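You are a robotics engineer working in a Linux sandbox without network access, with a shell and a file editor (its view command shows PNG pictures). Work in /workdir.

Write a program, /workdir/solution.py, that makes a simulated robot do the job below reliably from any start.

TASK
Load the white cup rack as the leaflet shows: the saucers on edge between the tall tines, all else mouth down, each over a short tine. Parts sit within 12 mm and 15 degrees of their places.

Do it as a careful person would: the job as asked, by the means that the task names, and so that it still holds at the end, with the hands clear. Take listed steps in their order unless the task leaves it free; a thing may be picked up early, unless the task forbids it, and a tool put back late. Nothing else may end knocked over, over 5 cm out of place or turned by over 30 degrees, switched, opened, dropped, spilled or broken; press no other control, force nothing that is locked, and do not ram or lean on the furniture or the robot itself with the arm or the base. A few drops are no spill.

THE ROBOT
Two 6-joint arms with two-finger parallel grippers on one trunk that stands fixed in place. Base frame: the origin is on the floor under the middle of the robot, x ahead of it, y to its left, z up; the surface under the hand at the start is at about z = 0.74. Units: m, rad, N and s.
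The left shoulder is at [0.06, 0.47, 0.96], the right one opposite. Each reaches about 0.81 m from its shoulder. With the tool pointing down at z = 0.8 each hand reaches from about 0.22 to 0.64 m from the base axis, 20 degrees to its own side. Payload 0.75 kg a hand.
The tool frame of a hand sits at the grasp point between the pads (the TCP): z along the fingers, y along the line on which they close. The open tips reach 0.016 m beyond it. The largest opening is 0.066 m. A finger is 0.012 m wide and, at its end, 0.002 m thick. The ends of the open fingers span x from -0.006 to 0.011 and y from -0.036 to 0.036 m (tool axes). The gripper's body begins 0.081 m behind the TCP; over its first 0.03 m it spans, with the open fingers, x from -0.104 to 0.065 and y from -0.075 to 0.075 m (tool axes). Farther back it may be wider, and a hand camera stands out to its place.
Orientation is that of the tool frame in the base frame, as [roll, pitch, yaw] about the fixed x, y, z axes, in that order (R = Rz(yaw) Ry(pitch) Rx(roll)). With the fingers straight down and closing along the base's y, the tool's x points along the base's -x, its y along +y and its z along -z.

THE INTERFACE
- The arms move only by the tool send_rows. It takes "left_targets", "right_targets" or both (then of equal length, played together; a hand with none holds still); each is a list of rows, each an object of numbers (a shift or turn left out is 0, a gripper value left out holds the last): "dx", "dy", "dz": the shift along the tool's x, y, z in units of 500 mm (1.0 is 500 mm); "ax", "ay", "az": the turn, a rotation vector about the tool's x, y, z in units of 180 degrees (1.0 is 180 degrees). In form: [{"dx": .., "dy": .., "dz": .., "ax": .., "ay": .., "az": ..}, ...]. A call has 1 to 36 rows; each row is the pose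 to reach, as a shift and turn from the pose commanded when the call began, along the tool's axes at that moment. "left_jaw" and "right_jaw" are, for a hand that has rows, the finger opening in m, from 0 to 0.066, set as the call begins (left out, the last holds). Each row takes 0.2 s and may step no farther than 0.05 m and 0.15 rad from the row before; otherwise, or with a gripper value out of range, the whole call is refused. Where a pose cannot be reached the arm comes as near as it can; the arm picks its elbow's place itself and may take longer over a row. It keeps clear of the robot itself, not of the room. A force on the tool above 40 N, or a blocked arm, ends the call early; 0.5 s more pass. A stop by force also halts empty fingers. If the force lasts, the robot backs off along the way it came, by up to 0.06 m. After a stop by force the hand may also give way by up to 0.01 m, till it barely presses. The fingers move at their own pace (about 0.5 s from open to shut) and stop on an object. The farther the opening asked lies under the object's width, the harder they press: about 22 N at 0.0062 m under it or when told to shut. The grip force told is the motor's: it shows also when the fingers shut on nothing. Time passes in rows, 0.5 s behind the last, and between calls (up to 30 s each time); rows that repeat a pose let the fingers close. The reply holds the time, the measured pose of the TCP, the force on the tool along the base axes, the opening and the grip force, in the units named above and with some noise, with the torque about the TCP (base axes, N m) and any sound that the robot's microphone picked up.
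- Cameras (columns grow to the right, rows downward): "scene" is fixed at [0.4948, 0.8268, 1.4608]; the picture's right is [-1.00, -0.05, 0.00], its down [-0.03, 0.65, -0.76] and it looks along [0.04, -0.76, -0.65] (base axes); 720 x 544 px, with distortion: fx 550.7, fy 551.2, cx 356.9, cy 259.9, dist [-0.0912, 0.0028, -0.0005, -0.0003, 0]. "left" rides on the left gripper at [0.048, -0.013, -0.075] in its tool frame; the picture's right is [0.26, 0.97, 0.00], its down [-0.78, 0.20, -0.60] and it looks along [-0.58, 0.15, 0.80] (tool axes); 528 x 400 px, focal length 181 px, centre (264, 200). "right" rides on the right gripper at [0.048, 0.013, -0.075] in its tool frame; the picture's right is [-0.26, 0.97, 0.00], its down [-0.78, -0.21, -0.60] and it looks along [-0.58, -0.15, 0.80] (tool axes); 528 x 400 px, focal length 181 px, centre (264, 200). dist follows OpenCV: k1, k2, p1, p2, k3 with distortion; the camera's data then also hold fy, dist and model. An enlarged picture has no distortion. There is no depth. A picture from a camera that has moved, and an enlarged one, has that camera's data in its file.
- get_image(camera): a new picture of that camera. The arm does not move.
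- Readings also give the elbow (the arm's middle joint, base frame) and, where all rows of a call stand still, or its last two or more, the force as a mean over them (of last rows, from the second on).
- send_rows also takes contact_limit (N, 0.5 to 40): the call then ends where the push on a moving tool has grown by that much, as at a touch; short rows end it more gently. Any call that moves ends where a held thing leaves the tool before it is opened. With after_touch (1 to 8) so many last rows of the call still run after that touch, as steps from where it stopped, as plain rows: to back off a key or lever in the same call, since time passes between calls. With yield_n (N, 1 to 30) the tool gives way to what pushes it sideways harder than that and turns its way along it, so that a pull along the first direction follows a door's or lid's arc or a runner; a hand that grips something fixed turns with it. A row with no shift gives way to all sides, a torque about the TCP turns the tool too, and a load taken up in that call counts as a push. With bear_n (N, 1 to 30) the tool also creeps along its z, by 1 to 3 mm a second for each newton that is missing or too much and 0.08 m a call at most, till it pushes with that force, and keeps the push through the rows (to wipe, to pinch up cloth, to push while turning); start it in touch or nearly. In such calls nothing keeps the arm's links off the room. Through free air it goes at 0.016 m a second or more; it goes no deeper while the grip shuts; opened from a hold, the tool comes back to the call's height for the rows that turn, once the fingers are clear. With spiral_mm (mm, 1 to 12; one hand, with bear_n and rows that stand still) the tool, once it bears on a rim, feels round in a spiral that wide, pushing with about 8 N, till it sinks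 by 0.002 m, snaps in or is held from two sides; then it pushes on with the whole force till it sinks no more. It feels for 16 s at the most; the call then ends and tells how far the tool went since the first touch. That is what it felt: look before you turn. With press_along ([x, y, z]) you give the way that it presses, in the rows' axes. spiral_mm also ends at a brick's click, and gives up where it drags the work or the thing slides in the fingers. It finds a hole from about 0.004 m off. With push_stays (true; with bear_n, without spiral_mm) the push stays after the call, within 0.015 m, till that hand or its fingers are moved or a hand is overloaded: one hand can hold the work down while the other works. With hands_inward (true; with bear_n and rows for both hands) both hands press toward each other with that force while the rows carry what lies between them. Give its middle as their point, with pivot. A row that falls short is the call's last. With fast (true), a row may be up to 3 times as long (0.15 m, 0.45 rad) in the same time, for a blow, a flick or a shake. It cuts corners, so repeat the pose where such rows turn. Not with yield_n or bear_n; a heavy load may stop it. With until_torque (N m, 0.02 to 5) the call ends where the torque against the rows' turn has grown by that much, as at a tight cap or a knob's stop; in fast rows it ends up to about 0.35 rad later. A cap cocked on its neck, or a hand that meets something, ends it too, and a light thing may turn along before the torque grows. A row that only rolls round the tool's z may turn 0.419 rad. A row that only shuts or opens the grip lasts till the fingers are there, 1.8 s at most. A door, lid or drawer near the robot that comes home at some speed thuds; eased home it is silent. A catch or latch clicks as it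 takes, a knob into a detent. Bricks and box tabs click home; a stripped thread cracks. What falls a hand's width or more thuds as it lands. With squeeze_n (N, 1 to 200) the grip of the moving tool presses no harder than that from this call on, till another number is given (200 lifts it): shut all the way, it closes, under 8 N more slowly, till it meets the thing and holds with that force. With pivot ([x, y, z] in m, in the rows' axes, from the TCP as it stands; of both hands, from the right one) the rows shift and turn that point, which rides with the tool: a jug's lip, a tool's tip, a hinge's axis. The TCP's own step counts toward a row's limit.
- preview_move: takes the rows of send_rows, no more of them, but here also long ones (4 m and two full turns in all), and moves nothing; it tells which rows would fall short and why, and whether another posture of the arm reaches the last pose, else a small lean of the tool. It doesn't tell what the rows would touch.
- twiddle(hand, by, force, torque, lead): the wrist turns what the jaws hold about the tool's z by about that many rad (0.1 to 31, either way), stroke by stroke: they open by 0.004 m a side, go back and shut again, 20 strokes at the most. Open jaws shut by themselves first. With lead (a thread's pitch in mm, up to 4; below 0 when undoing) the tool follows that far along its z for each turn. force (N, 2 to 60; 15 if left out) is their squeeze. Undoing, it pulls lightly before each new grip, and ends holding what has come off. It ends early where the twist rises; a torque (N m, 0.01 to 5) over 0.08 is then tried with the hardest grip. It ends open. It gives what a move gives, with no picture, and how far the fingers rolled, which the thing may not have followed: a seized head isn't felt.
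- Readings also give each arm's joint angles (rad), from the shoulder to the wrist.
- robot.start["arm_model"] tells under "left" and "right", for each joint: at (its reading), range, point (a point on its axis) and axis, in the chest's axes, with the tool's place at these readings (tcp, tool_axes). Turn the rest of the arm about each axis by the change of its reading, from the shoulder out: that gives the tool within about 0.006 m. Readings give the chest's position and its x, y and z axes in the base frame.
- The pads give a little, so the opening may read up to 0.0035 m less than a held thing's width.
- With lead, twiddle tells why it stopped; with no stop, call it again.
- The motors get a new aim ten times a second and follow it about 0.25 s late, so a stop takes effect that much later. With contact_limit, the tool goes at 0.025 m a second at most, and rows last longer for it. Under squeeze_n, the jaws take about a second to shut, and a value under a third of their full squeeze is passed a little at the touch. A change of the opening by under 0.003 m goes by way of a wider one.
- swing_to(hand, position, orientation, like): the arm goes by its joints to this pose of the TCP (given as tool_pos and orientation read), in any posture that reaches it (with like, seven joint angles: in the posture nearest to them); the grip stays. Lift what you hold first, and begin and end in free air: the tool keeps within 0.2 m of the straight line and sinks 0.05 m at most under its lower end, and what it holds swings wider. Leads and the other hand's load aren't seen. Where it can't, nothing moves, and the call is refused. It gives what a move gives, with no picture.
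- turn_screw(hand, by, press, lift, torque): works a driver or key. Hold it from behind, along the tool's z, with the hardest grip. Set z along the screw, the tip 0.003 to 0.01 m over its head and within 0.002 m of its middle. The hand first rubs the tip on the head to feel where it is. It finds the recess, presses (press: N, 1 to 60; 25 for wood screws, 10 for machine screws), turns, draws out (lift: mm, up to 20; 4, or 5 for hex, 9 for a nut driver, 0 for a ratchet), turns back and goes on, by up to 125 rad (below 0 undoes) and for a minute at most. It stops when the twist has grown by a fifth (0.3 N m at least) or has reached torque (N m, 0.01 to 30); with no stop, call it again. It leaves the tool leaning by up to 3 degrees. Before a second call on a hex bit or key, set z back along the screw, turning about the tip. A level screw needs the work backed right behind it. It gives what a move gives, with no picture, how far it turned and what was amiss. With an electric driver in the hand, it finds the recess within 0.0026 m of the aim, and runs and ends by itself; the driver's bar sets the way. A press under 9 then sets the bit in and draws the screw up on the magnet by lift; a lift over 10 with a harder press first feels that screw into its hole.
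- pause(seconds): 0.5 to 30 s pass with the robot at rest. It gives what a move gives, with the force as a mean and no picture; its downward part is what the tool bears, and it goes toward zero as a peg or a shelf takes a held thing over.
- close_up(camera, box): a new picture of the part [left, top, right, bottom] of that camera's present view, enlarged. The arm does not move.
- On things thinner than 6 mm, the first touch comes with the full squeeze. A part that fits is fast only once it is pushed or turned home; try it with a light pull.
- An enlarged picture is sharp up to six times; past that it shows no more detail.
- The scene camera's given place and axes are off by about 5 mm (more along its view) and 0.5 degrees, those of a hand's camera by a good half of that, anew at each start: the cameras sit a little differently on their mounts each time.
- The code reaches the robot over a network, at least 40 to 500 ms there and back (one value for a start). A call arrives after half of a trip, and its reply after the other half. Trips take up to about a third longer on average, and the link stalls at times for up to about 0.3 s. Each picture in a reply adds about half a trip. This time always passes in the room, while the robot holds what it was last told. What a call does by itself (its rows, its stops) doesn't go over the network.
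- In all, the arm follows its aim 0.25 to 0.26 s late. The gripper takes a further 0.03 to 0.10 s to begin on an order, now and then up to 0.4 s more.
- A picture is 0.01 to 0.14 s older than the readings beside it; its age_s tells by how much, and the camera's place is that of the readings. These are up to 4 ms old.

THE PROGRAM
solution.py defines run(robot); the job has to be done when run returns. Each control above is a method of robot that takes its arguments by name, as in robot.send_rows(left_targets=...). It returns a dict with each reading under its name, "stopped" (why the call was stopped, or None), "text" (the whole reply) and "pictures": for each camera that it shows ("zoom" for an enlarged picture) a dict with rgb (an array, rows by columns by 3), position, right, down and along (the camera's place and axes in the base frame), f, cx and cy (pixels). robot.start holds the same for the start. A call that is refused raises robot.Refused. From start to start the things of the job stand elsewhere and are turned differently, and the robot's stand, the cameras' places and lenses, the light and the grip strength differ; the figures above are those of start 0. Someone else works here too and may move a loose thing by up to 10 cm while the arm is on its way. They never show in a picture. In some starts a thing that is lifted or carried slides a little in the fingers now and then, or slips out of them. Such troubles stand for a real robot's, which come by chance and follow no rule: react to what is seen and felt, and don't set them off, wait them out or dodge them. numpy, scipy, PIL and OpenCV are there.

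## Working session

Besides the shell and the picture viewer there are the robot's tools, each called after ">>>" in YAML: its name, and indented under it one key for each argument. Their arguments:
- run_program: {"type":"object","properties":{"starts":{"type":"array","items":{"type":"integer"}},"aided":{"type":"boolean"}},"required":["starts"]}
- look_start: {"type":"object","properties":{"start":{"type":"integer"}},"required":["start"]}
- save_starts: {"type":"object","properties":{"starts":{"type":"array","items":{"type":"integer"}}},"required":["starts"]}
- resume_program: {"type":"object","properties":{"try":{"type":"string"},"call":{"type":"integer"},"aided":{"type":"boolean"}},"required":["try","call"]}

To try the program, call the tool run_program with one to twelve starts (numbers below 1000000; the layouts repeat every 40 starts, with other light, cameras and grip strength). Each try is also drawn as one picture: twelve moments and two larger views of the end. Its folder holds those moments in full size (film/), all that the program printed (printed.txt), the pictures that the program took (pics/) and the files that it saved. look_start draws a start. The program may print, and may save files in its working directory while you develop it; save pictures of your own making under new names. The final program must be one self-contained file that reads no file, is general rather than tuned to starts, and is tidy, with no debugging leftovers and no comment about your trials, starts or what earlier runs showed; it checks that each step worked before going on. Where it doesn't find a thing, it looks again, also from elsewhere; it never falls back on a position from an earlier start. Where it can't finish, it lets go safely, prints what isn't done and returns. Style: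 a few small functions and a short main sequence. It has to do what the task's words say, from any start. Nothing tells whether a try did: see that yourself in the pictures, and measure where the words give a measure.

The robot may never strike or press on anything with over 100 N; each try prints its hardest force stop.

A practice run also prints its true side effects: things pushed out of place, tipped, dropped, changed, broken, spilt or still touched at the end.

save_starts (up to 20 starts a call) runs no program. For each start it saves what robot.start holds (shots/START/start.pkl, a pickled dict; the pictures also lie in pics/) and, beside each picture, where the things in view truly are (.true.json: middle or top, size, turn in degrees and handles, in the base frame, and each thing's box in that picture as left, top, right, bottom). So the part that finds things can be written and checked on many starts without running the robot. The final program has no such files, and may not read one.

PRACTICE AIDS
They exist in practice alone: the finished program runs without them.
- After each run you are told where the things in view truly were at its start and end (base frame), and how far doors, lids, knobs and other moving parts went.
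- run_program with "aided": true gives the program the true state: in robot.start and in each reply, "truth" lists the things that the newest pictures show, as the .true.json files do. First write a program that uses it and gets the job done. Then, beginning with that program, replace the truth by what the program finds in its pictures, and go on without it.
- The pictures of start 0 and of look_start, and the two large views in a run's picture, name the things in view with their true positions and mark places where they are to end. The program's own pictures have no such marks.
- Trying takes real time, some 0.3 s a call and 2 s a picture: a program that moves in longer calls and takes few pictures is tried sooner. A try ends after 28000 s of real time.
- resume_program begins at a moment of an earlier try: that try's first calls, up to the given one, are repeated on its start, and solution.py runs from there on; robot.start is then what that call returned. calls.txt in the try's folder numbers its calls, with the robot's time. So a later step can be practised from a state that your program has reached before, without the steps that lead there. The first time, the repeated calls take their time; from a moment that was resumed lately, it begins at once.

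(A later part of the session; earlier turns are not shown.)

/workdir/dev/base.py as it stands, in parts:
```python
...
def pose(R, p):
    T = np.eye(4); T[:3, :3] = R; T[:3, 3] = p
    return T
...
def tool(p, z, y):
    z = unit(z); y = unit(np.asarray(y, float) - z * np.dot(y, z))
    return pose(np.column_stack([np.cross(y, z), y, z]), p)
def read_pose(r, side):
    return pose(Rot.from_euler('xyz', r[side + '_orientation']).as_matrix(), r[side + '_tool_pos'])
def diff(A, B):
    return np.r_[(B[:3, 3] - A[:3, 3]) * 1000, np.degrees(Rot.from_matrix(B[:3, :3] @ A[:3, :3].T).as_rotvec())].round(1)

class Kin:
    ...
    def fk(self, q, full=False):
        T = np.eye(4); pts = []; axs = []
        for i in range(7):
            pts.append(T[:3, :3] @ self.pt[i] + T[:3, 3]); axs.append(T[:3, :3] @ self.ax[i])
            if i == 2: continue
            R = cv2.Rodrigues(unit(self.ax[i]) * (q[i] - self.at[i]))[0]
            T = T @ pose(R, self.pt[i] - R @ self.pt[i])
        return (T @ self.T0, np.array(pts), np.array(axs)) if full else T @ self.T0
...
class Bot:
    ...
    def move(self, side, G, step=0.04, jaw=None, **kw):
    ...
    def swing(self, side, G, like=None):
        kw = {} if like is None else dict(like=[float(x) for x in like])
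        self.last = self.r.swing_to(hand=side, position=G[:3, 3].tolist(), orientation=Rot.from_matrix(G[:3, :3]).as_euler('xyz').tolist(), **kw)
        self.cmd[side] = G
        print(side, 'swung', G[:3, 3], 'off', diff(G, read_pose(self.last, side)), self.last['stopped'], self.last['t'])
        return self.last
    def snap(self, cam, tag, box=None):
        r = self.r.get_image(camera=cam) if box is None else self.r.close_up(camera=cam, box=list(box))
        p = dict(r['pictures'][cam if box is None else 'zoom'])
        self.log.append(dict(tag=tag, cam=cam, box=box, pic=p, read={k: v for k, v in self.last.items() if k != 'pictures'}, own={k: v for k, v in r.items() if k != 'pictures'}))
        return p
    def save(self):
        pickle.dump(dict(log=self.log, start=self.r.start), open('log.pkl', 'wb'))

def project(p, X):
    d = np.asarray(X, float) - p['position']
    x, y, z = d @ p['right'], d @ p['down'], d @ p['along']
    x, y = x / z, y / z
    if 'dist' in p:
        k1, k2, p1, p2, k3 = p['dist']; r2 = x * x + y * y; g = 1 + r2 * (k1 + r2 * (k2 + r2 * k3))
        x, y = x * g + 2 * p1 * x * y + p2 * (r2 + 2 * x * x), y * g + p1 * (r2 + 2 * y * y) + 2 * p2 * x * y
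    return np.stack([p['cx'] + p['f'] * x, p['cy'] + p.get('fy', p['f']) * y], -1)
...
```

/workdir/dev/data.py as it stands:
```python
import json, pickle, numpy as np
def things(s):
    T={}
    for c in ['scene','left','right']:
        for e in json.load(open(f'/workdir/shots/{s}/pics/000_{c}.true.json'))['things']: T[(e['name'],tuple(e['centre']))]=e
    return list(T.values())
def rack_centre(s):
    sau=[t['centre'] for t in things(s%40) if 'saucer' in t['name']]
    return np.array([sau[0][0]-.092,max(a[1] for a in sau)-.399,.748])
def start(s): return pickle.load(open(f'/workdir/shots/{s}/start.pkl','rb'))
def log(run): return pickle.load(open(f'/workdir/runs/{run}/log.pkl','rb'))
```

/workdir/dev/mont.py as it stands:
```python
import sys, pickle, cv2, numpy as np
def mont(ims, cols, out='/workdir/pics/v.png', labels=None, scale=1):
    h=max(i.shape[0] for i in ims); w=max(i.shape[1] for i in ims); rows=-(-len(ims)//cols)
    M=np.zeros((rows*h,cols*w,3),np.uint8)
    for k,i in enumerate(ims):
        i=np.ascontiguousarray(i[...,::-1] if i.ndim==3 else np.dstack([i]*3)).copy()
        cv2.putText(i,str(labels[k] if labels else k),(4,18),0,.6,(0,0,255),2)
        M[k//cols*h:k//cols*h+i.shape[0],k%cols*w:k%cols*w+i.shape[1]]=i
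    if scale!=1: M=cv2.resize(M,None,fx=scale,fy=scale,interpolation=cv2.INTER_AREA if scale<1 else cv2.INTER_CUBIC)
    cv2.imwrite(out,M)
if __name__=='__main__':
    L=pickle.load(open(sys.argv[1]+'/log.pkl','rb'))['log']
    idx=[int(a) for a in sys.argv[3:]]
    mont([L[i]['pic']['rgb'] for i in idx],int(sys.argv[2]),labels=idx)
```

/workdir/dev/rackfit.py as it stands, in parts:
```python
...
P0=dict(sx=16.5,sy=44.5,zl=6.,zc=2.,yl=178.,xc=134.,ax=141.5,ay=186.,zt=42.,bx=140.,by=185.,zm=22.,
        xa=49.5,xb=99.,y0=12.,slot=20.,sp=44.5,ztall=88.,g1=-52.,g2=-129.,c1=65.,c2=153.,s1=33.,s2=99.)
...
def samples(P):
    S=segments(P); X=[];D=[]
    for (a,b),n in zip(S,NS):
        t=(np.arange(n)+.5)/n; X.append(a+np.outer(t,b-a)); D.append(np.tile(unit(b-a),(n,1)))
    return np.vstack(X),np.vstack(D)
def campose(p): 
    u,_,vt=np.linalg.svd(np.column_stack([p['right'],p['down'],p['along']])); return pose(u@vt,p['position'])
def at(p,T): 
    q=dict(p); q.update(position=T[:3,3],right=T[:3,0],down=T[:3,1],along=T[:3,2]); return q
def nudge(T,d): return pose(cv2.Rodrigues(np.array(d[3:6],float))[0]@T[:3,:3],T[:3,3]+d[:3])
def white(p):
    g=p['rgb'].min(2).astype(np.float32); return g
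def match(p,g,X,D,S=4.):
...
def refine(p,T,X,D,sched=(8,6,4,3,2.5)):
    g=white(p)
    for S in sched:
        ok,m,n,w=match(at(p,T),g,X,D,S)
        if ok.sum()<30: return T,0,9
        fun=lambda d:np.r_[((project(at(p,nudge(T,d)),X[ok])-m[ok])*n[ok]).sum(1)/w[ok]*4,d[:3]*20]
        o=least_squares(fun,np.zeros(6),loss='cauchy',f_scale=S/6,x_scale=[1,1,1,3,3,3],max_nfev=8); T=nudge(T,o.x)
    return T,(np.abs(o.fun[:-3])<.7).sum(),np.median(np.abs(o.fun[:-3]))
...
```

View /workdir/pics/v.png

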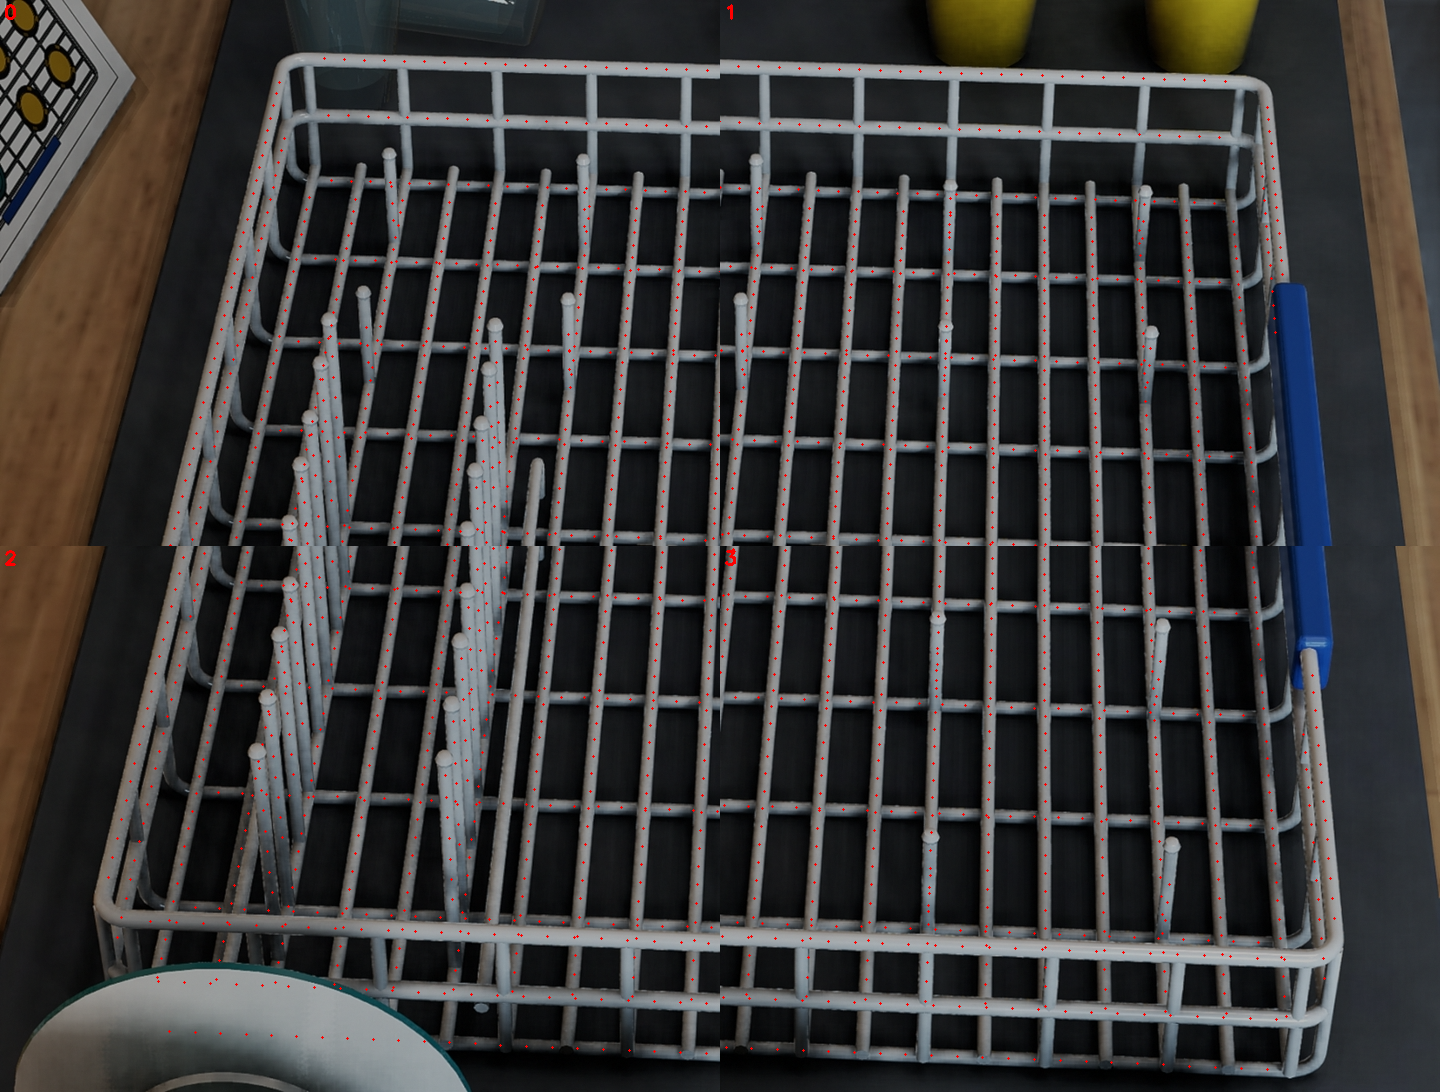

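```bash
cd /workdir; cat > dev/t4.py <<'EOF'
from rackfit import *
import data
P,Ts=pickle.load(open('dev/P.pkl','rb')); L=data.log('006_start0')['log']
O=data.rack_centre(0)+np.array([P['ox'],P['oy'],0])/1000
def back(i,u,v,z=None,x=None):
    p=at(L[i]['pic'],Ts[0]); u-=720*((i-32)%2); v-=546*((i-32)//2)
    d=p['along']+p['right']*(u-p['cx'])/p['f']+p['down']*(v-p['cy'])/p['f']; o=p['position']-O
    return ((o+d*(z/1000-o[2])/d[2])*1000).round(1)
for i,b,t in [(32,(393,240),(389,154)),(32,(583,247),(583,160)),(32,(369,381),(363,292)),(32,(569,389),(569,299)),(33,(950,250),(950,186)),(33,(1141,260),(1145,192)),(33,(944,398),(945,327)),(33,(1146,404),(1151,332)),(35,(935,712),(937,619)),(35,(1155,718),(1162,625)),(35,(927,930),(930,836)),(35,(1163,940),(1171,844))]:
    print(back(i,*b,7),[back(i,*t,z)[1] for z in (36,40,44,48)])
print([back(i,u,v,88)[1] for i,u,v in [(32,329,319),(32,320,362),(32,310,417),(32,301,464),(32,289,522),(34,280,633),(34,268,696),(34,257,750)]])
print('rail',back(32,538,460,22),back(32,540,497,7),back(34,482,1008,7),back(34,500,850,22),back(34,240,850,22))
print('handle',[back(i,u,v,58) for i,u,v in [(33,1278,286),(33,1305,286),(35,1302,640),(35,1330,640)]])
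P=dict(P0); P.update(sx=16.5,sy=45.5,zl=6,ax=140.2,ay=186.3,bx=140.2,by=186.3,zt=52,zm=28,y0=13,slot=20.4,sp=45,g1=-65,g2=-142,c1=53,c2=142)
X,D=samples(P); res=[]
def count(p,g,T,X,D):
    ok,m,n,w=match(at(p,T),g,X,D,2.5); e=np.abs(((project(at(p,T),X)-m)*n).sum(1))/w*4
    return (ok&(e<1)).sum()
for k,(run,i,C,T,n,m) in enumerate(pickle.load(open('dev/poses.pkl','rb'))):
    if i==0: L=data.log(run)['log']; C0=data.rack_centre(int(run[-1]))+[.002,0,0]
    p=L[i]['pic']; g=white(p); T,n,m=refine(p,T,X+C0,D,(6,4,3))
    c=sorted([(count(p,g,nudge(T,np.array([a*.0165,b*.0455,0,0,0,0])),X+C0,D),a,b) for a in range(-3,4) for b in (-1,0,1)])[::-1]
    c=sorted([refine(p,nudge(T,np.array([a*.0165,b*.0455,0,0,0,0])),X+C0,D,(4,3,2.5)) for _,a,b in c[:3]],key=lambda a:-a[1])
    T,n,m=c[0]; res.append((run,i,C0,T,n,m))
    Tr=read_pose(L[i]['read'],L[i]['cam']); Tt=T@np.linalg.inv(campose(p))@Tr
    if i%2==0: print(run[-1],i,L[i]['cam'][0],n,c[1][1],round(m,2),'cam',diff(campose(p),T),'tcp',diff(Tr,Tt)[:3])
pickle.dump(res,open('dev/poses2.pkl','wb'))
EOF
export OMP_NUM_THREADS=1 OPENBLAS_NUM_THREADS=1; time python3 dev/t4.py
```

```text
[  99.6 -142.     7. ] [np.float64(-152.6), np.float64(-147.2), np.float64(-141.7), np.float64(-136.3)]
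[  33.5 -141.5    7. ] [np.float64(-152.7), np.float64(-147.2), np.float64(-141.8), np.float64(-136.3)]
[ 99.2 -65.7   7. ] [np.float64(-76.2), np.float64(-71.2), np.float64(-66.2), np.float64(-61.2)]
[ 33.2 -65.1   7. ] [np.float64(-76.1), np.float64(-71.1), np.float64(-66.1), np.float64(-61.1)]
[ -33.6 -143.4    7. ] [np.float64(-141.3), np.float64(-135.9), np.float64(-130.5), np.float64(-125.1)]
[ -99.4 -141.2    7. ] [np.float64(-141.4), np.float64(-136.0), np.float64(-130.6), np.float64(-125.2)]
[-33.2 -64.    7. ] [np.float64(-65.2), np.float64(-60.2), np.float64(-55.3), np.float64(-50.3)]
[-99.2 -64.5   7. ] [np.float64(-66.1), np.float64(-61.2), np.float64(-56.2), np.float64(-51.3)]
[-33.1  54.1   7. ] [np.float64(44.1), np.float64(48.4), np.float64(52.7), np.float64(57.0)]
[-99.3  53.2   7. ] [np.float64(43.2), np.float64(47.5), np.float64(51.8), np.float64(56.1)]
[-32.9 141.4   7. ] [np.float64(132.6), np.float64(136.4), np.float64(140.1), np.float64(143.9)]
[-99.2 141.7   7. ] [np.float64(132.1), np.float64(135.9), np.float64(139.7), np.float64(143.4)]
[np.float64(2.3), np.float64(22.4), np.float64(47.3), np.float64(67.7), np.float64(92.1), np.float64(112.5), np.float64(137.2), np.float64(157.5)]
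rail [ 39.1 -12.3  22. ] [ 38.7 -11.7   7. ] [ 40.8 173.7   7. ] [ 39.2 128.6  22. ] [112.6 132.4  22. ]
handle [array([-137.6,  -64.2,   58. ]), array([-146.1,  -64.6,   58. ]), array([-137.4,   71. ,   58. ]), array([-145.4,   70.6,   58. ])]
0 0 l 558 483 0.17 cam [-5.7  4.8  2.9  0.7  1.1  2.2] tcp [-6.6  7.4  2. ]
0 2 l 690 627 0.17 cam [-14.3  -4.1   5.9  -2.1   0.    0. ] tcp [-14.4  -4.9   6.5]
0 4 l 469 420 0.29 cam [-9.5  5.4  3.3  0.1  1.   2.6] tcp [-8.3  9.   1.8]
0 6 l 748 640 0.18 cam [-3.5  0.9  4.5  0.6 -0.1  2.8] tcp [-2.3  3.7  4.3]
0 8 l 707 624 0.3 cam [-14.5  -6.3   5.2  -2.2  -1.    0.5] tcp [-13.9  -6.4   7.5]
0 10 l 662 604 0.29 cam [-12.6   1.4   2.9  -0.3  -1.1   2.3] tcp [-11.4   4.9   4.7]
0 12 l 613 545 0.27 cam [-7.7  2.3  5.6 -0.5 -0.3  2.5] tcp [-6.2  5.5  6.3]
0 14 l 677 591 0.18 cam [-15.1  -9.3   3.3  -2.2  -0.8  -0. ] tcp [-14.8 -10.    3.3]
0 16 l 493 467 0.28 cam [-14.9  -2.8   1.5  -2.4   0.1  -0.3] tcp [-15.3  -3.7   4.4]
0 18 l 516 442 0.31 cam [-11.6   5.9   0.3  -0.    0.7   2.2] tcp [-9.1  8.3 -0.5]
0 20 l 354 298 0.25 cam [-7.4  3.7  3.7  0.2  0.8  2.5] tcp [-8.2  6.8  2.7]
0 22 r 584 584 0.17 cam [ 1.3  3.1  0.8 -0.8 -0.5  2.2] tcp [-2.   4.1 -0.1]
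0 24 r 439 435 0.3 cam [-2.2  9.3 -7.  -1.6  0.7  1.7] tcp [-3.7  8.1 -7.8]
0 26 r 517 465 0.18 cam [-0.1 -1.  -1.4 -1.7 -0.3  1.7] tcp [-0.6  0.5 -1.6]
0 28 r 514 498 0.16 cam [-0.5 23.8 -0.2 -1.  -1.3  1.8] tcp [ 0.3 26.1  1.8]
0 30 r 520 515 0.16 cam [ 2.2 46.2 -0.9 -2.8 -0.3  0.5] tcp [ 2.8 43.3  0.4]
0 32 r 690 684 0.16 cam [ 0.2  0.3 -5.1 -2.3  0.   1.3] tcp [-0.1 -2.5 -5.4]
0 34 r 774 686 0.17 cam [ 1.5  0.4 -2.1 -1.5 -0.4  1.7] tcp [-0.1  1.5 -3.2]
0 36 r 579 574 0.18 cam [ 2.2  1.9  1.2 -1.4 -0.5  1.9] tcp [-0.5  2.7 -0.6]
0 38 r 707 652 0.17 cam [ 1.6  3.3  0.3 -1.  -0.2  2.1] tcp [-1.4  4.1 -1.1]
0 40 r 745 695 0.16 cam [ 0.9  2.9 -0.2 -1.7 -0.2  0.7] tcp [ 0.2  1.2 -2.3]
0 42 r 551 523 0.3 cam [-0.3 -0.4 -2.2 -1.3  0.5  1.9] tcp [-1.9 -0.4 -3.4]
1 0 l 671 605 0.29 cam [ 0.2 -1.5 -5.1 -0.  -1.  -0.5] tcp [ 1.4 -1.8 -4.7]
1 2 l 690 617 0.16 cam [ 5.7 -1.8 -4.6 -0.3 -0.4 -0.7] tcp [ 5.6 -2.9 -4. ]
1 4 l 573 515 0.3 cam [ 6.  -1.6 -3.3 -0.3 -0.9 -0.7] tcp [ 6.1 -2.7 -1.9]
1 6 l 589 548 0.16 cam [-3.2  0.1 -5.1 -0.3 -0.8 -0.8] tcp [-2.3 -0.1 -5.3]
1 8 l 690 635 0.17 cam [ 6.4 -2.8 -3.1  0.1 -0.3 -0.7] tcp [ 5.9 -3.6 -2.8]
1 10 l 621 591 0.2 cam [ 2.2 -7.5 -0.1 -0.4 -0.5 -1. ] tcp [ 0.7 -7.7  0.6]
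1 12 l 647 556 0.3 cam [ 3.6 -4.8 -1.1 -0.4 -0.5 -0.9] tcp [ 2.5 -5.6 -0.3]
1 14 l 641 594 0.3 cam [-13.4  -1.8  -4.8  -0.5  -0.6  -0.8] tcp [-13.5  -2.9  -3.9]
1 16 l 612 608 0.16 cam [ 0.4  0.9 -6.9 -0.3 -0.5 -0.8] tcp [ 1.1  0.2 -6.6]
1 18 l 667 576 0.3 cam [ 4.9 -3.9 -0.2 -0.4 -1.1 -0.8] tcp [ 3.9 -4.7  1.4]
1 20 l 709 646 0.26 cam [ 4.2 -3.3 -2.3 -0.6 -0.7 -0.8] tcp [ 3.7 -4.3 -1.1]
1 22 r 695 633 0.23 cam [ -1.9   6.1 -13.2  -5.    1.8   1. ] tcp [ -4.8  -0.8 -15.1]
1 24 r 836 778 0.29 cam [-0.8  2.4 -9.6 -4.   0.6  2.5] tcp [ -4.    3.6 -15. ]
1 26 r 765 712 0.29 cam [ 2.3  6.1 -6.1 -4.6 -0.5  0.2] tcp [  2.4   3.5 -12.7]
1 28 r 623 568 0.16 cam [ -4.7   3.6 -12.3  -4.4   0.6   2.2] tcp [ -6.   -0.6 -13.7]
1 30 r 709 629 0.32 cam [ -2.    0.9 -11.4  -3.9   3.1   1.5] tcp [ -5.2  -0.2 -17.3]
1 32 r 875 819 0.28 cam [ -1.1   3.9 -10.6  -4.9   0.3   1.5] tcp [ -2.7   0.6 -15.3]
1 34 r 789 779 0.18 cam [ 3.   4.6 -4.7 -3.8 -0.9  1.8] tcp [  0.8   3.4 -10. ]
1 36 r 712 651 0.2 cam [ -0.5 -19.4  -6.6  -4.6  -0.1   1.6] tcp [ -2.7 -22.  -13.2]
1 38 r 981 891 0.16 cam [ 2.5  4.4 -6.6 -4.7 -1.5 -0.3] tcp [  4.3  -0.5 -11. ]
1 40 r 559 507 0.31 cam [ -1.4   3.6 -13.   -4.5   2.4   1. ] tcp [ -4.8  -1.7 -15.4]
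1 42 r 585 523 0.16 cam [ 1.2  7.7  1.6  0.8 -4.2  2.1] tcp [ 2.6 11.   7.6]
real	0m55.166s
user	0m51.946s
sys	0m3.188s
```

```bash
cd /workdir; cat > dev/t5.py <<'EOF'
from rackfit import *
import data
R=pickle.load(open('dev/poses2.pkl','rb'))
def grav(K,q):
    T,pts,axs=K.fk(q,True)
    ms=[(0.8,(pts[1]+pts[3])/2,1),(0.7,(pts[3]+pts[5])/2,3),(0.3,pts[5],4),(0.7,(pts[6]+T[:3,3])/2*.3+pts[6]*.7+T[:3,0]*-.012,6)]
    return np.array([sum(np.cross(c-pts[j],[0,0,-9.8*m])@axs[j] for m,c,l in ms if l>=j) for j in range(7)])
for run in ('007_start0','007_start1'):
  Lg=data.log(run); L=Lg['log']
  for side in ('left','right'):
    K=Kin(Lg['start'],side); V=[(L[i],T) for r,i,C,T,n,m in R if r==run and L[i]['cam']==side]
    M=[np.linalg.inv(read_pose(e['read'],side))@campose(e['pic']) for e,T in V]
    Q=[np.array(e['read'][side+'_joint angles']) for e,T in V]
    print(run,side,'fk-vs-read',np.abs([diff(K.fk(q),read_pose(e['read'],side)) for q,(e,T) in zip(Q,V)]).max(0), 'mount sd',np.std([diff(M[0],m) for m in M],0))
    G=[grav(K,q) for q in Q]
    for mode in (0,1,2):
        def f(x):
            out=[]
            for q,g,(e,T) in zip(Q,G,V):
                dq=np.insert(x[:6],2,0)
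                if mode>=1: dq=dq+g*np.insert(x[12:18],2,0)
                if mode>=2: dq=dq+np.sign(g)*np.insert(x[18:24],2,0)
                Tp=K.fk(q+dq)@np.linalg.inv(K.fk(q))@campose(e['pic'])@pose(Rot.from_rotvec(x[9:12]).as_matrix(),x[6:9])
                out.append(np.r_[(T[:3,3]-Tp[:3,3])*1000,Rot.from_matrix(T[:3,:3]@Tp[:3,:3].T).as_rotvec()*250])
            return np.r_[np.ravel(out),x[:6]/.05,x[6:9]/.003,x[9:12]/.005,x[12:]/.02]
        o=least_squares(f,np.zeros(24),loss='cauchy',f_scale=1.,x_scale=.01,max_nfev=25); r=o.fun[:6*len(V)].reshape(-1,6)
        print(mode,'off',np.degrees(o.x[:6]).round(1),'cam',(o.x[6:9]*1000).round(1),np.degrees(o.x[9:12]).round(1),'k',np.degrees(o.x[12:18]).round(2),'b',np.degrees(o.x[18:]).round(2),'res',np.median(np.abs(r),0).round(2))
EOF
export OMP_NUM_THREADS=1 OPENBLAS_NUM_THREADS=1; time python3 dev/t5.py
```

```text
007_start0 left fk-vs-read [0.5 0.8 0.7 0.1 0.1 0.1] mount sd [0.4719 0.6779 0.2593 0.1125 0.0962 0.1061]
0 off [ 0.3 -0.3  0.5 -0.6 -1.9  2.2] cam [ -2.4   1.7 -11.2] [-0.5  0.2  0.1] k [0. 0. 0. 0. 0. 0.] b [0. 0. 0. 0. 0. 0.] res [1.96 2.31 1.48 0.63 0.61 0.28]
1 off [ 0.3 -0.6  0.3 -0.7 -1.8  2.2] cam [ -1.8   1.3 -10.9] [-0.3  0.3  0.1] k [ 0.    0.04  0.05 -0.45 -0.22  0.12] b [0. 0. 0. 0. 0. 0.] res [2.29 2.68 1.03 0.42 0.48 0.3 ]
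2 off [ 0.4 -0.5  0.3 -0.7 -1.8  2.2] cam [ -1.8   1.2 -10.9] [-0.4  0.3  0.1] k [-0.    0.04  0.05 -0.21  0.1   0.05] b [ 0.   -0.09  0.04 -0.11 -0.09  0.02] res [2.2  2.82 0.99 0.39 0.38 0.3 ]
007_start0 right fk-vs-read [0.6 0.6 0.6 0.1 0.1 0.1] mount sd [0.7462 0.4717 0.2407 0.1073 0.0723 0.0886]
0 off [ 0.4  0.8 -0.8 -1.6  1.1 -0.3] cam [-0.5  1.5  0.4] [-0.3 -0.1 -0.1] k [0. 0. 0. 0. 0. 0.] b [0. 0. 0. 0. 0. 0.] res [0.63 0.91 0.85 0.46 0.45 0.26]
1 off [ 0.4  0.8 -0.1 -1.7  1.1 -0.4] cam [-0.5  1.3  0.5] [-0.3 -0.1 -0.1] k [-0.   -0.01 -0.18 -0.19  0.46  0.44] b [0. 0. 0. 0. 0. 0.] res [0.65 0.83 0.73 0.31 0.52 0.25]
2 off [ 0.3  0.7 -0.1 -1.7  1.1 -0.4] cam [-0.5  1.3  0.5] [-0.3 -0.2 -0.1] k [ 0.   -0.01 -0.19 -0.17  0.73  0.07] b [ 0.    0.1  -0.01 -0.03 -0.08  0.06] res [0.66 0.86 0.75 0.4  0.44 0.23]
007_start1 left fk-vs-read [0.5 0.5 0.6 0.1 0.2 0.1] mount sd [0.4579 0.3869 0.2724 0.0631 0.049  0.103 ]
0 off [-0.1  0.1 -0.3  0.3  0.5 -1. ] cam [ 0.8 -0.6  6.8] [-0.2 -0.2 -0.1] k [0. 0. 0. 0. 0. 0.] b [0. 0. 0. 0. 0. 0.] res [0.3  0.16 0.56 0.45 0.24 0.16]
1 off [-0.1  0.1 -0.1  0.4  0.5 -1. ] cam [ 0.7 -0.6  6.9] [-0.2 -0.3 -0.1] k [ 0.   -0.   -0.03  0.29 -0.08  0.01] b [0. 0. 0. 0. 0. 0.] res [0.29 0.15 0.45 0.28 0.27 0.11]
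2 off [-0.1  0.1 -0.1  0.4  0.5 -1. ] cam [ 0.7 -0.6  6.9] [-0.2 -0.3 -0.1] k [-0.   -0.   -0.03  0.45 -0.1   0.04] b [-0.    0.02 -0.02 -0.08  0.01 -0.01] res [0.31 0.14 0.44 0.23 0.22 0.13]
007_start1 right fk-vs-read [0.5 0.7 0.9 0.1 0.1 0.2] mount sd [0.5541 1.2261 0.2306 0.0657 0.0686 0.0794]
0 off [ 1.5  0.5 -0.6 -4.9  0.9  2. ] cam [-2.3 -2.6  5.3] [-0.1 -0.2 -0.1] k [0. 0. 0. 0. 0. 0.] b [0. 0. 0. 0. 0. 0.] res [0.63 0.75 1.1  0.56 0.61 0.34]
1 off [ 1.5  0.3 -1.3 -4.9  0.8  2. ] cam [-2.4 -2.4  5.4] [-0.1 -0.2 -0.1] k [-0.    0.04  0.16  0.07  0.6   0.32] b [0. 0. 0. 0. 0. 0.] res [0.49 0.65 1.63 0.42 0.34 0.23]
2 off [ 1.5  0.2 -1.1 -4.8  0.8  2. ] cam [-2.4 -2.5  5.5] [-0.  -0.2 -0.1] k [-0.    0.04  0.15 -0.1   0.46  0.14] b [ 0.    0.04 -0.15  0.09  0.02  0.06] res [0.56 0.66 1.61 0.39 0.33 0.15]
real	2m39.288s
user	2m38.931s
sys	0m0.260s
```

```bash
cd /workdir
cat > dev/t6.py <<'EOF'
from rackfit import *
from mont import mont
import data
ims=[];lab=[]
for s in (0,1,2,3):
    st=data.start(s)
    for side in ('left','right'):
        p=st['pictures'][side]; T=read_pose(st,side); k=3
        im=cv2.resize(p['rgb'][120:230,180:350],None,fx=k,fy=k,interpolation=cv2.INTER_CUBIC); im=(255*(im/255.)**.6).astype(np.uint8)
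        for x in (-.006,.006):
            for y in (-.033,.033):
                u=(project(p,T[:3,:3]@[x,y,.016]+T[:3,3])-[180,120]+.5)*k-.5
                cv2.circle(im,tuple(u.round().astype(int).tolist()),2,(255,0,0),-1)
        ims.append(im); lab.append(f'{s}{side} f{p["f"]}')
mont(ims,4,labels=lab)
for s in range(0,40,5):
    st=data.start(s); M=np.linalg.inv(read_pose(st,'left'))@campose(st['pictures']['left']); print(M[:3,3],M[:3,2],st['pictures']['left']['f'],st['left_width'])
print(data.log('007_start0')['log'][0]['own'].keys())
EOF
python3 dev/t6.py
```

```text
[ 0.0474 -0.0129 -0.0751] [-0.5765  0.1539  0.8025] 180.8 0.0661
[ 0.0486 -0.0136 -0.074 ] [-0.5776  0.1517  0.8021] 180.8 0.066
[ 0.0489 -0.0132 -0.0749] [-0.5754  0.1521  0.8036] 180.8 0.0659
[ 0.0483 -0.0121 -0.0746] [-0.578   0.1524  0.8017] 180.8 0.066
[ 0.0478 -0.0115 -0.0749] [-0.5767  0.1519  0.8027] 180.8 0.0662
[ 0.0494 -0.0124 -0.0747] [-0.5771  0.154   0.802 ] 180.8 0.0662
[ 0.0482 -0.0118 -0.0751] [-0.5771  0.1529  0.8022] 180.8 0.0662
[ 0.0492 -0.0131 -0.0745] [-0.5763  0.1539  0.8026] 180.8 0.0661
dict_keys(['stopped', 'text', 'taken', 'truth'])
```

View /workdir/pics/v.png

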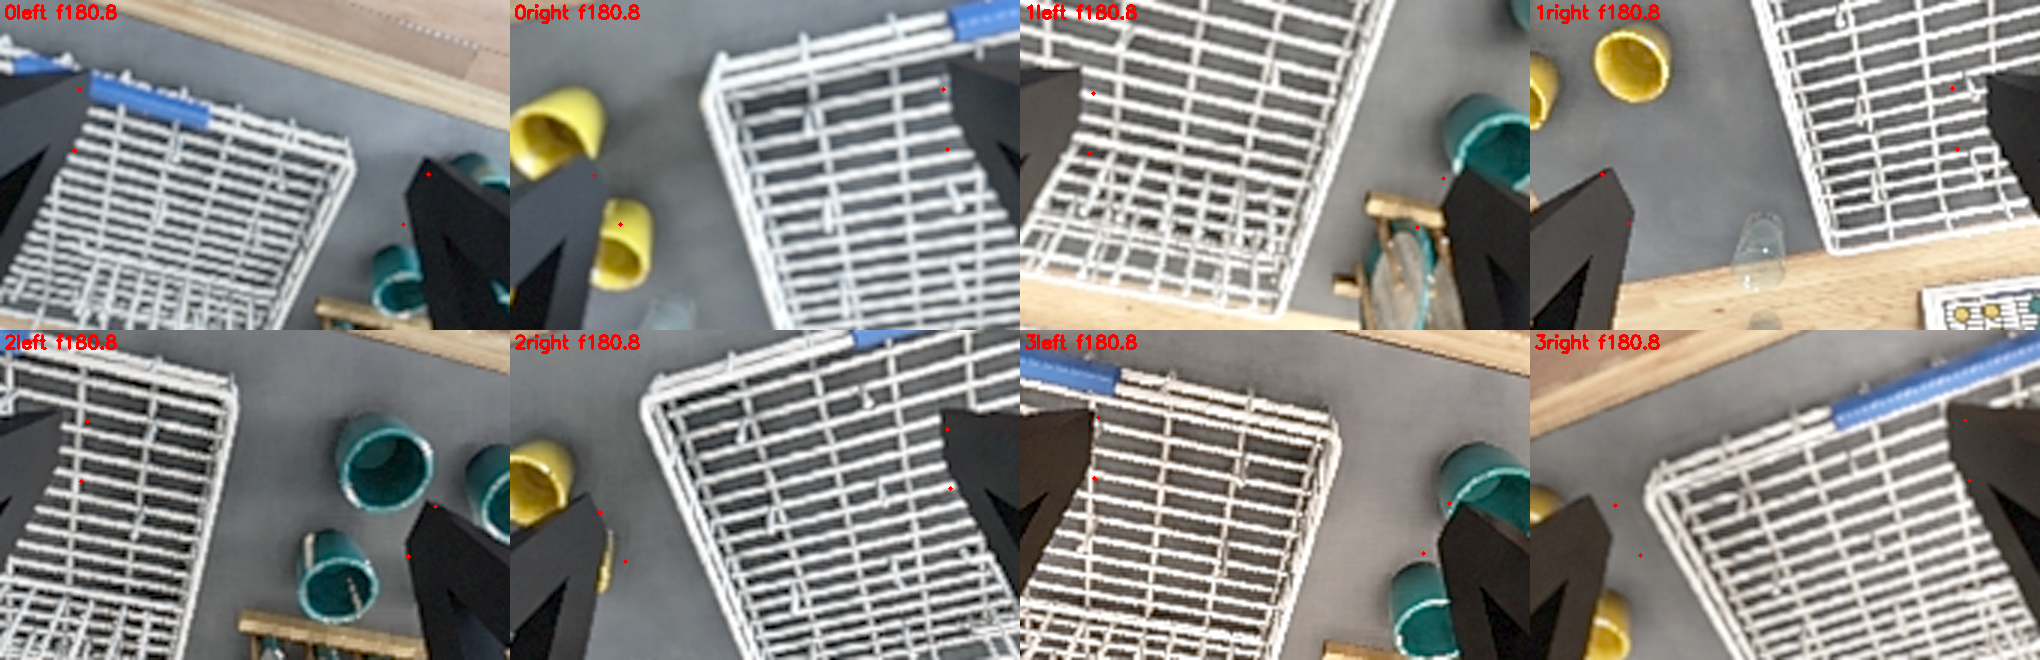

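```bash
cd /workdir; cat > dev/t7.py <<'EOF'
from rackfit import *
from mont import mont
import data
L=data.log('006_start0')['log']; L7=data.log('007_start1')['log']; L5=data.log('005_start0')['log']
ps=[L[25]['pic']['rgb'],L[27]['pic']['rgb'],L5[0]['pic']['rgb'],data.start(1)['pictures']['right']['rgb'],data.start(9)['pictures']['scene']['rgb'][:400,150:678],data.start(26)['pictures']['scene']['rgb'][:400,150:678]]
ims=[]
for a in ps:
    f=cv2.GaussianBlur(a.astype(np.float32),(0,0),1.0); l=np.log(f+8)
    g=l[...,1]-(l[...,0]+l[...,2])/2; w=l[...,2]-l[...,0]
    ims+= [a,np.clip(128+g*1200,0,255).astype(np.uint8),np.clip(160+w*250,0,255).astype(np.uint8)]
mont(ims,6,scale=.66)
EOF
python3 dev/t7.py
```

```text
(no output)
```

View /workdir/pics/v.png

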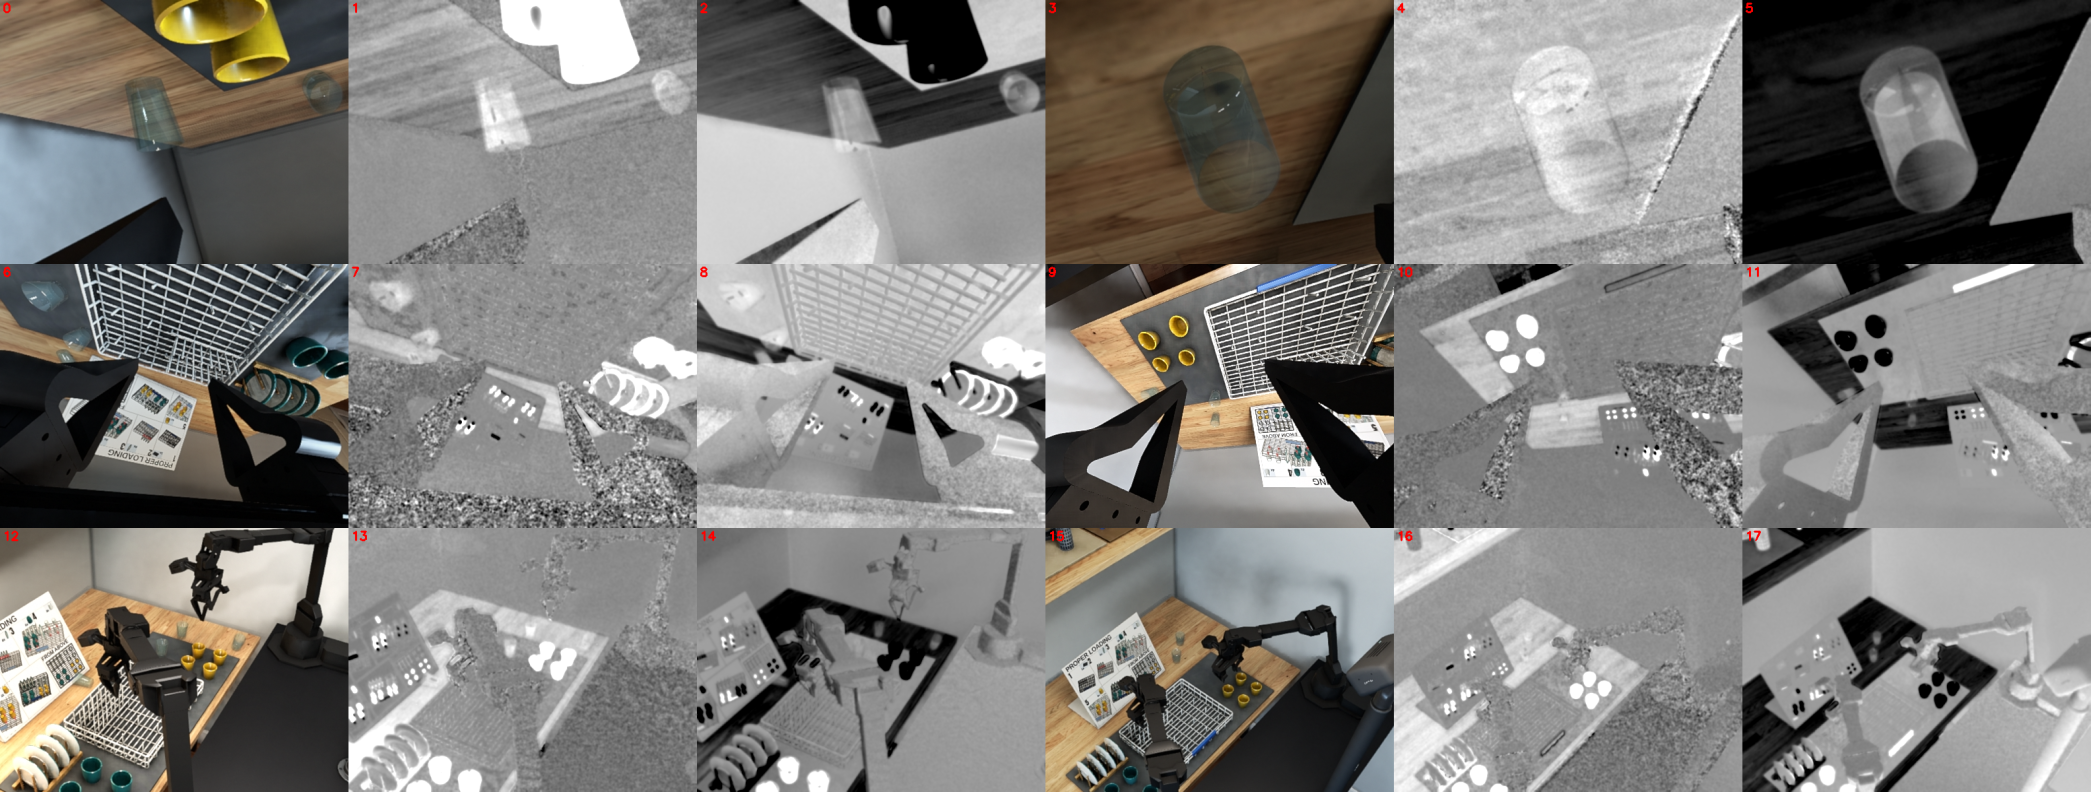

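```bash
cd /workdir
cat >> dev/base.py <<'EOF'

def Rz(a): return np.array([[np.cos(a), -np.sin(a), 0], [np.sin(a), np.cos(a), 0], [0, 0, 1]])
def Ry(a): return np.array([[np.cos(a), 0, np.sin(a)], [0, 1, 0], [-np.sin(a), 0, np.cos(a)]])
L1, L2, L3, BEND = 0.30594, 0.3, 0.1997, 0.1974
def afk(side, q):
    sg = 1 if side == 'left' else -1
    A = Rz(-sg * q[0]); B = A @ Ry(q[1] + q[2]); R = B @ Rz(-sg * q[3]) @ Ry(q[4]) @ Rz(-sg * q[5])
    return pose(R, np.array([.06, sg * .47, .96]) + L1 * (A @ Ry(q[1] + BEND))[:, 2] + L2 * B[:, 2] + L3 * R[:, 2])
def aik(side, T, flip=False):
    sg = 1 if side == 'left' else -1
    w = T[:3, 3] - L3 * T[:3, 2] - [.06, sg * .47, .96]; d = np.linalg.norm(w)
    if d > L1 + L2: return None
    az = np.arctan2(w[1], w[0]); el = np.arccos(w[2] / d)
    up = el - np.arccos((L1**2 + d * d - L2**2) / (2 * L1 * d)); fo = el + np.arccos((L2**2 + d * d - L1**2) / (2 * L2 * d))
    M = (Rz(az) @ Ry(fo)).T @ T[:3, :3]; s = -1 if flip else 1
    return np.array([-sg * az, up - BEND, fo - up + BEND, -sg * np.arctan2(s * M[1, 2], s * M[0, 2]), s * np.arccos(np.clip(M[2, 2], -1, 1)), -sg * np.arctan2(s * M[2, 1], -s * M[2, 0])])
def q6(r, side): return np.delete(r[side + '_joint angles'], 2)
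EOF
cat > dev/e4.py <<'EOF'
def run(robot):
    globals()['print'] = lambda *a: None
    b = Bot(robot); rec = []
    def note(tag): rec.append((tag, b.last['t'], aik('left', b.cmd['left']), q6(b.last, 'left'), b.cmd['left'].copy(), read_pose(b.last, 'left'), b.last['left_force']))
    b.swing('right', tool([.3, -.45, 1.05], [0, 0, -1], [0, 1, 0]))
    for name, G in (('near', tool([.42, .35, .93], [0, 0, -1], [0, 1, 0])), ('far', tool([.62, 0, .92], [.6, -.5, -.8], [1, 1, 0])), ('H', tool([.35, 0, 1.0], [0, -1, 0], [1, 0, 0]))):
        q = aik('left', G)
        b.swing('left', G, np.insert(q, 2, 0)); note(name)
        for i in range(4): b.last = robot.pause(seconds=1); note('wait')
        for j in range(6):
            for s in (1, 1, 1, 1, -1, -1, -1, -1, -1, -1, -1, -1, 1, 1, 1, 1):
                q = q + np.eye(6)[j] * s * (.008 if j < 3 else .012)
                b.move('left', afk('left', q)); note(j)
        for d in (-.01, -.01, -.01, .03):
            G = pose(G[:3, :3], G[:3, 3] + [0, 0, d]); b.move('left', G); note('z')
        for i in range(3): b.last = robot.pause(seconds=3); note('wait'); b.snap('left', 'still')
    pickle.dump(rec, open('rec.pkl', 'wb')); b.save()
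EOF
cat dev/base.py dev/e4.py > solution.py; python3 -c "
import sys; sys.path.insert(0,'dev')
from base import *; import data
s=data.start(3)
for side in ('left','right'): print(diff(afk(side,q6(s,side)),read_pose(s,side)), aik(side,read_pose(s,side))-q6(s,side))
for G in (tool([.42, .35, .93], [0, 0, -1], [0, 1, 0]),tool([.62, 0, .92], [.6, -.5, -.8], [1, 1, 0]),tool([.35, 0, 1.0], [0, -1, 0], [1, 0, 0])): print(aik('left',G), diff(G,afk('left',aik('left',G))))
"
```

```text
[-0.1  0.5  0.4  0.  -0.2  0. ] [ 0.0008 -0.0031  0.0035 -0.0027 -0.0021  0.0014]
[-0.3 -0.7 -0.3 -0.   0.1 -0.1] [-0.0011 -0.0016  0.0033  0.0013 -0.0005  0.0001]
[ 0.3218  0.1484  1.8271 -0.      1.1661  0.3218] [0. 0. 0. 0. 0. 0.]
[ 0.6991  1.0681  0.4663 -0.0041  0.8338 -0.0591] [ 0. -0. -0. -0.  0.  0.]
[ 0.7503  0.4308  1.9039  2.1435  1.056  -2.4894] [-0.  0.  0. -0.  0. -0.]
```

>>> run_program:
  starts: [3]
  aided: true

```text
start 3: the program ran to its end; ended at 330 s after 334 calls; force stops 0; side effects: none; picture: runs/008_start3/film.png
truly, at the start (base frame, m): espresso saucer middle [0.62, 0.349, 0.808], turned -90.0 degrees; espresso saucer middle [0.62, 0.303, 0.808], turned -90.0 degrees; espresso saucer middle [0.62, 0.257, 0.808], turned -90.0 degrees; espresso saucer middle [0.62, 0.211, 0.808], turned -90.0 degrees; espresso cup middle [0.505, 0.33, 0.775], turned -90.0 degrees; espresso cup middle [0.505, 0.235, 0.775], turned -90.0 degrees; espresso cup middle [0.413, 0.33, 0.775], turned -90.0 degrees; espresso cup middle [0.413, 0.235, 0.775], turned -90.0 degrees; shot glass middle [0.675, -0.431, 0.778], turned -1.0 degrees; shot glass middle [0.48, -0.549, 0.76], turned 16.0 degrees; shot glass middle [0.674, -0.544, 0.77], turned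 -20.0 degrees; shot glass middle [0.562, -0.465, 0.778], turned 93.0 degrees; egg cup middle [0.488, -0.33, 0.77], turned -90.0 degrees; egg cup middle [0.488, -0.422, 0.77], turned -90.0 degrees; egg cup middle [0.393, -0.328, 0.77], turned 110.0 degrees; egg cup middle [0.413, -0.413, 0.77], turned -139.0 degrees
truly, at the end (base frame, m): espresso saucer middle [0.62, 0.349, 0.808], turned -90.0 degrees; espresso saucer middle [0.62, 0.303, 0.808], turned -90.0 degrees; espresso saucer middle [0.62, 0.257, 0.808], turned -90.0 degrees; espresso saucer middle [0.62, 0.211, 0.808], turned -90.0 degrees; espresso cup middle [0.505, 0.33, 0.775], turned -90.0 degrees; espresso cup middle [0.505, 0.235, 0.775], turned -90.0 degrees; espresso cup middle [0.413, 0.33, 0.775], turned -90.0 degrees; espresso cup middle [0.413, 0.235, 0.775], turned -90.0 degrees; shot glass middle [0.675, -0.431, 0.778], turned -1.0 degrees; shot glass middle [0.48, -0.549, 0.76], turned 16.0 degrees; shot glass middle [0.674, -0.544, 0.77], turned -20.0 degrees; shot glass middle [0.562, -0.465, 0.778], turned 93.0 degrees; egg cup middle [0.488, -0.33, 0.77], turned -90.0 degrees; egg cup middle [0.488, -0.422, 0.77], turned -90.0 degrees; egg cup middle [0.393, -0.328, 0.77], turned 110.0 degrees; egg cup middle [0.413, -0.413, 0.77], turned -139.0 degrees
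```

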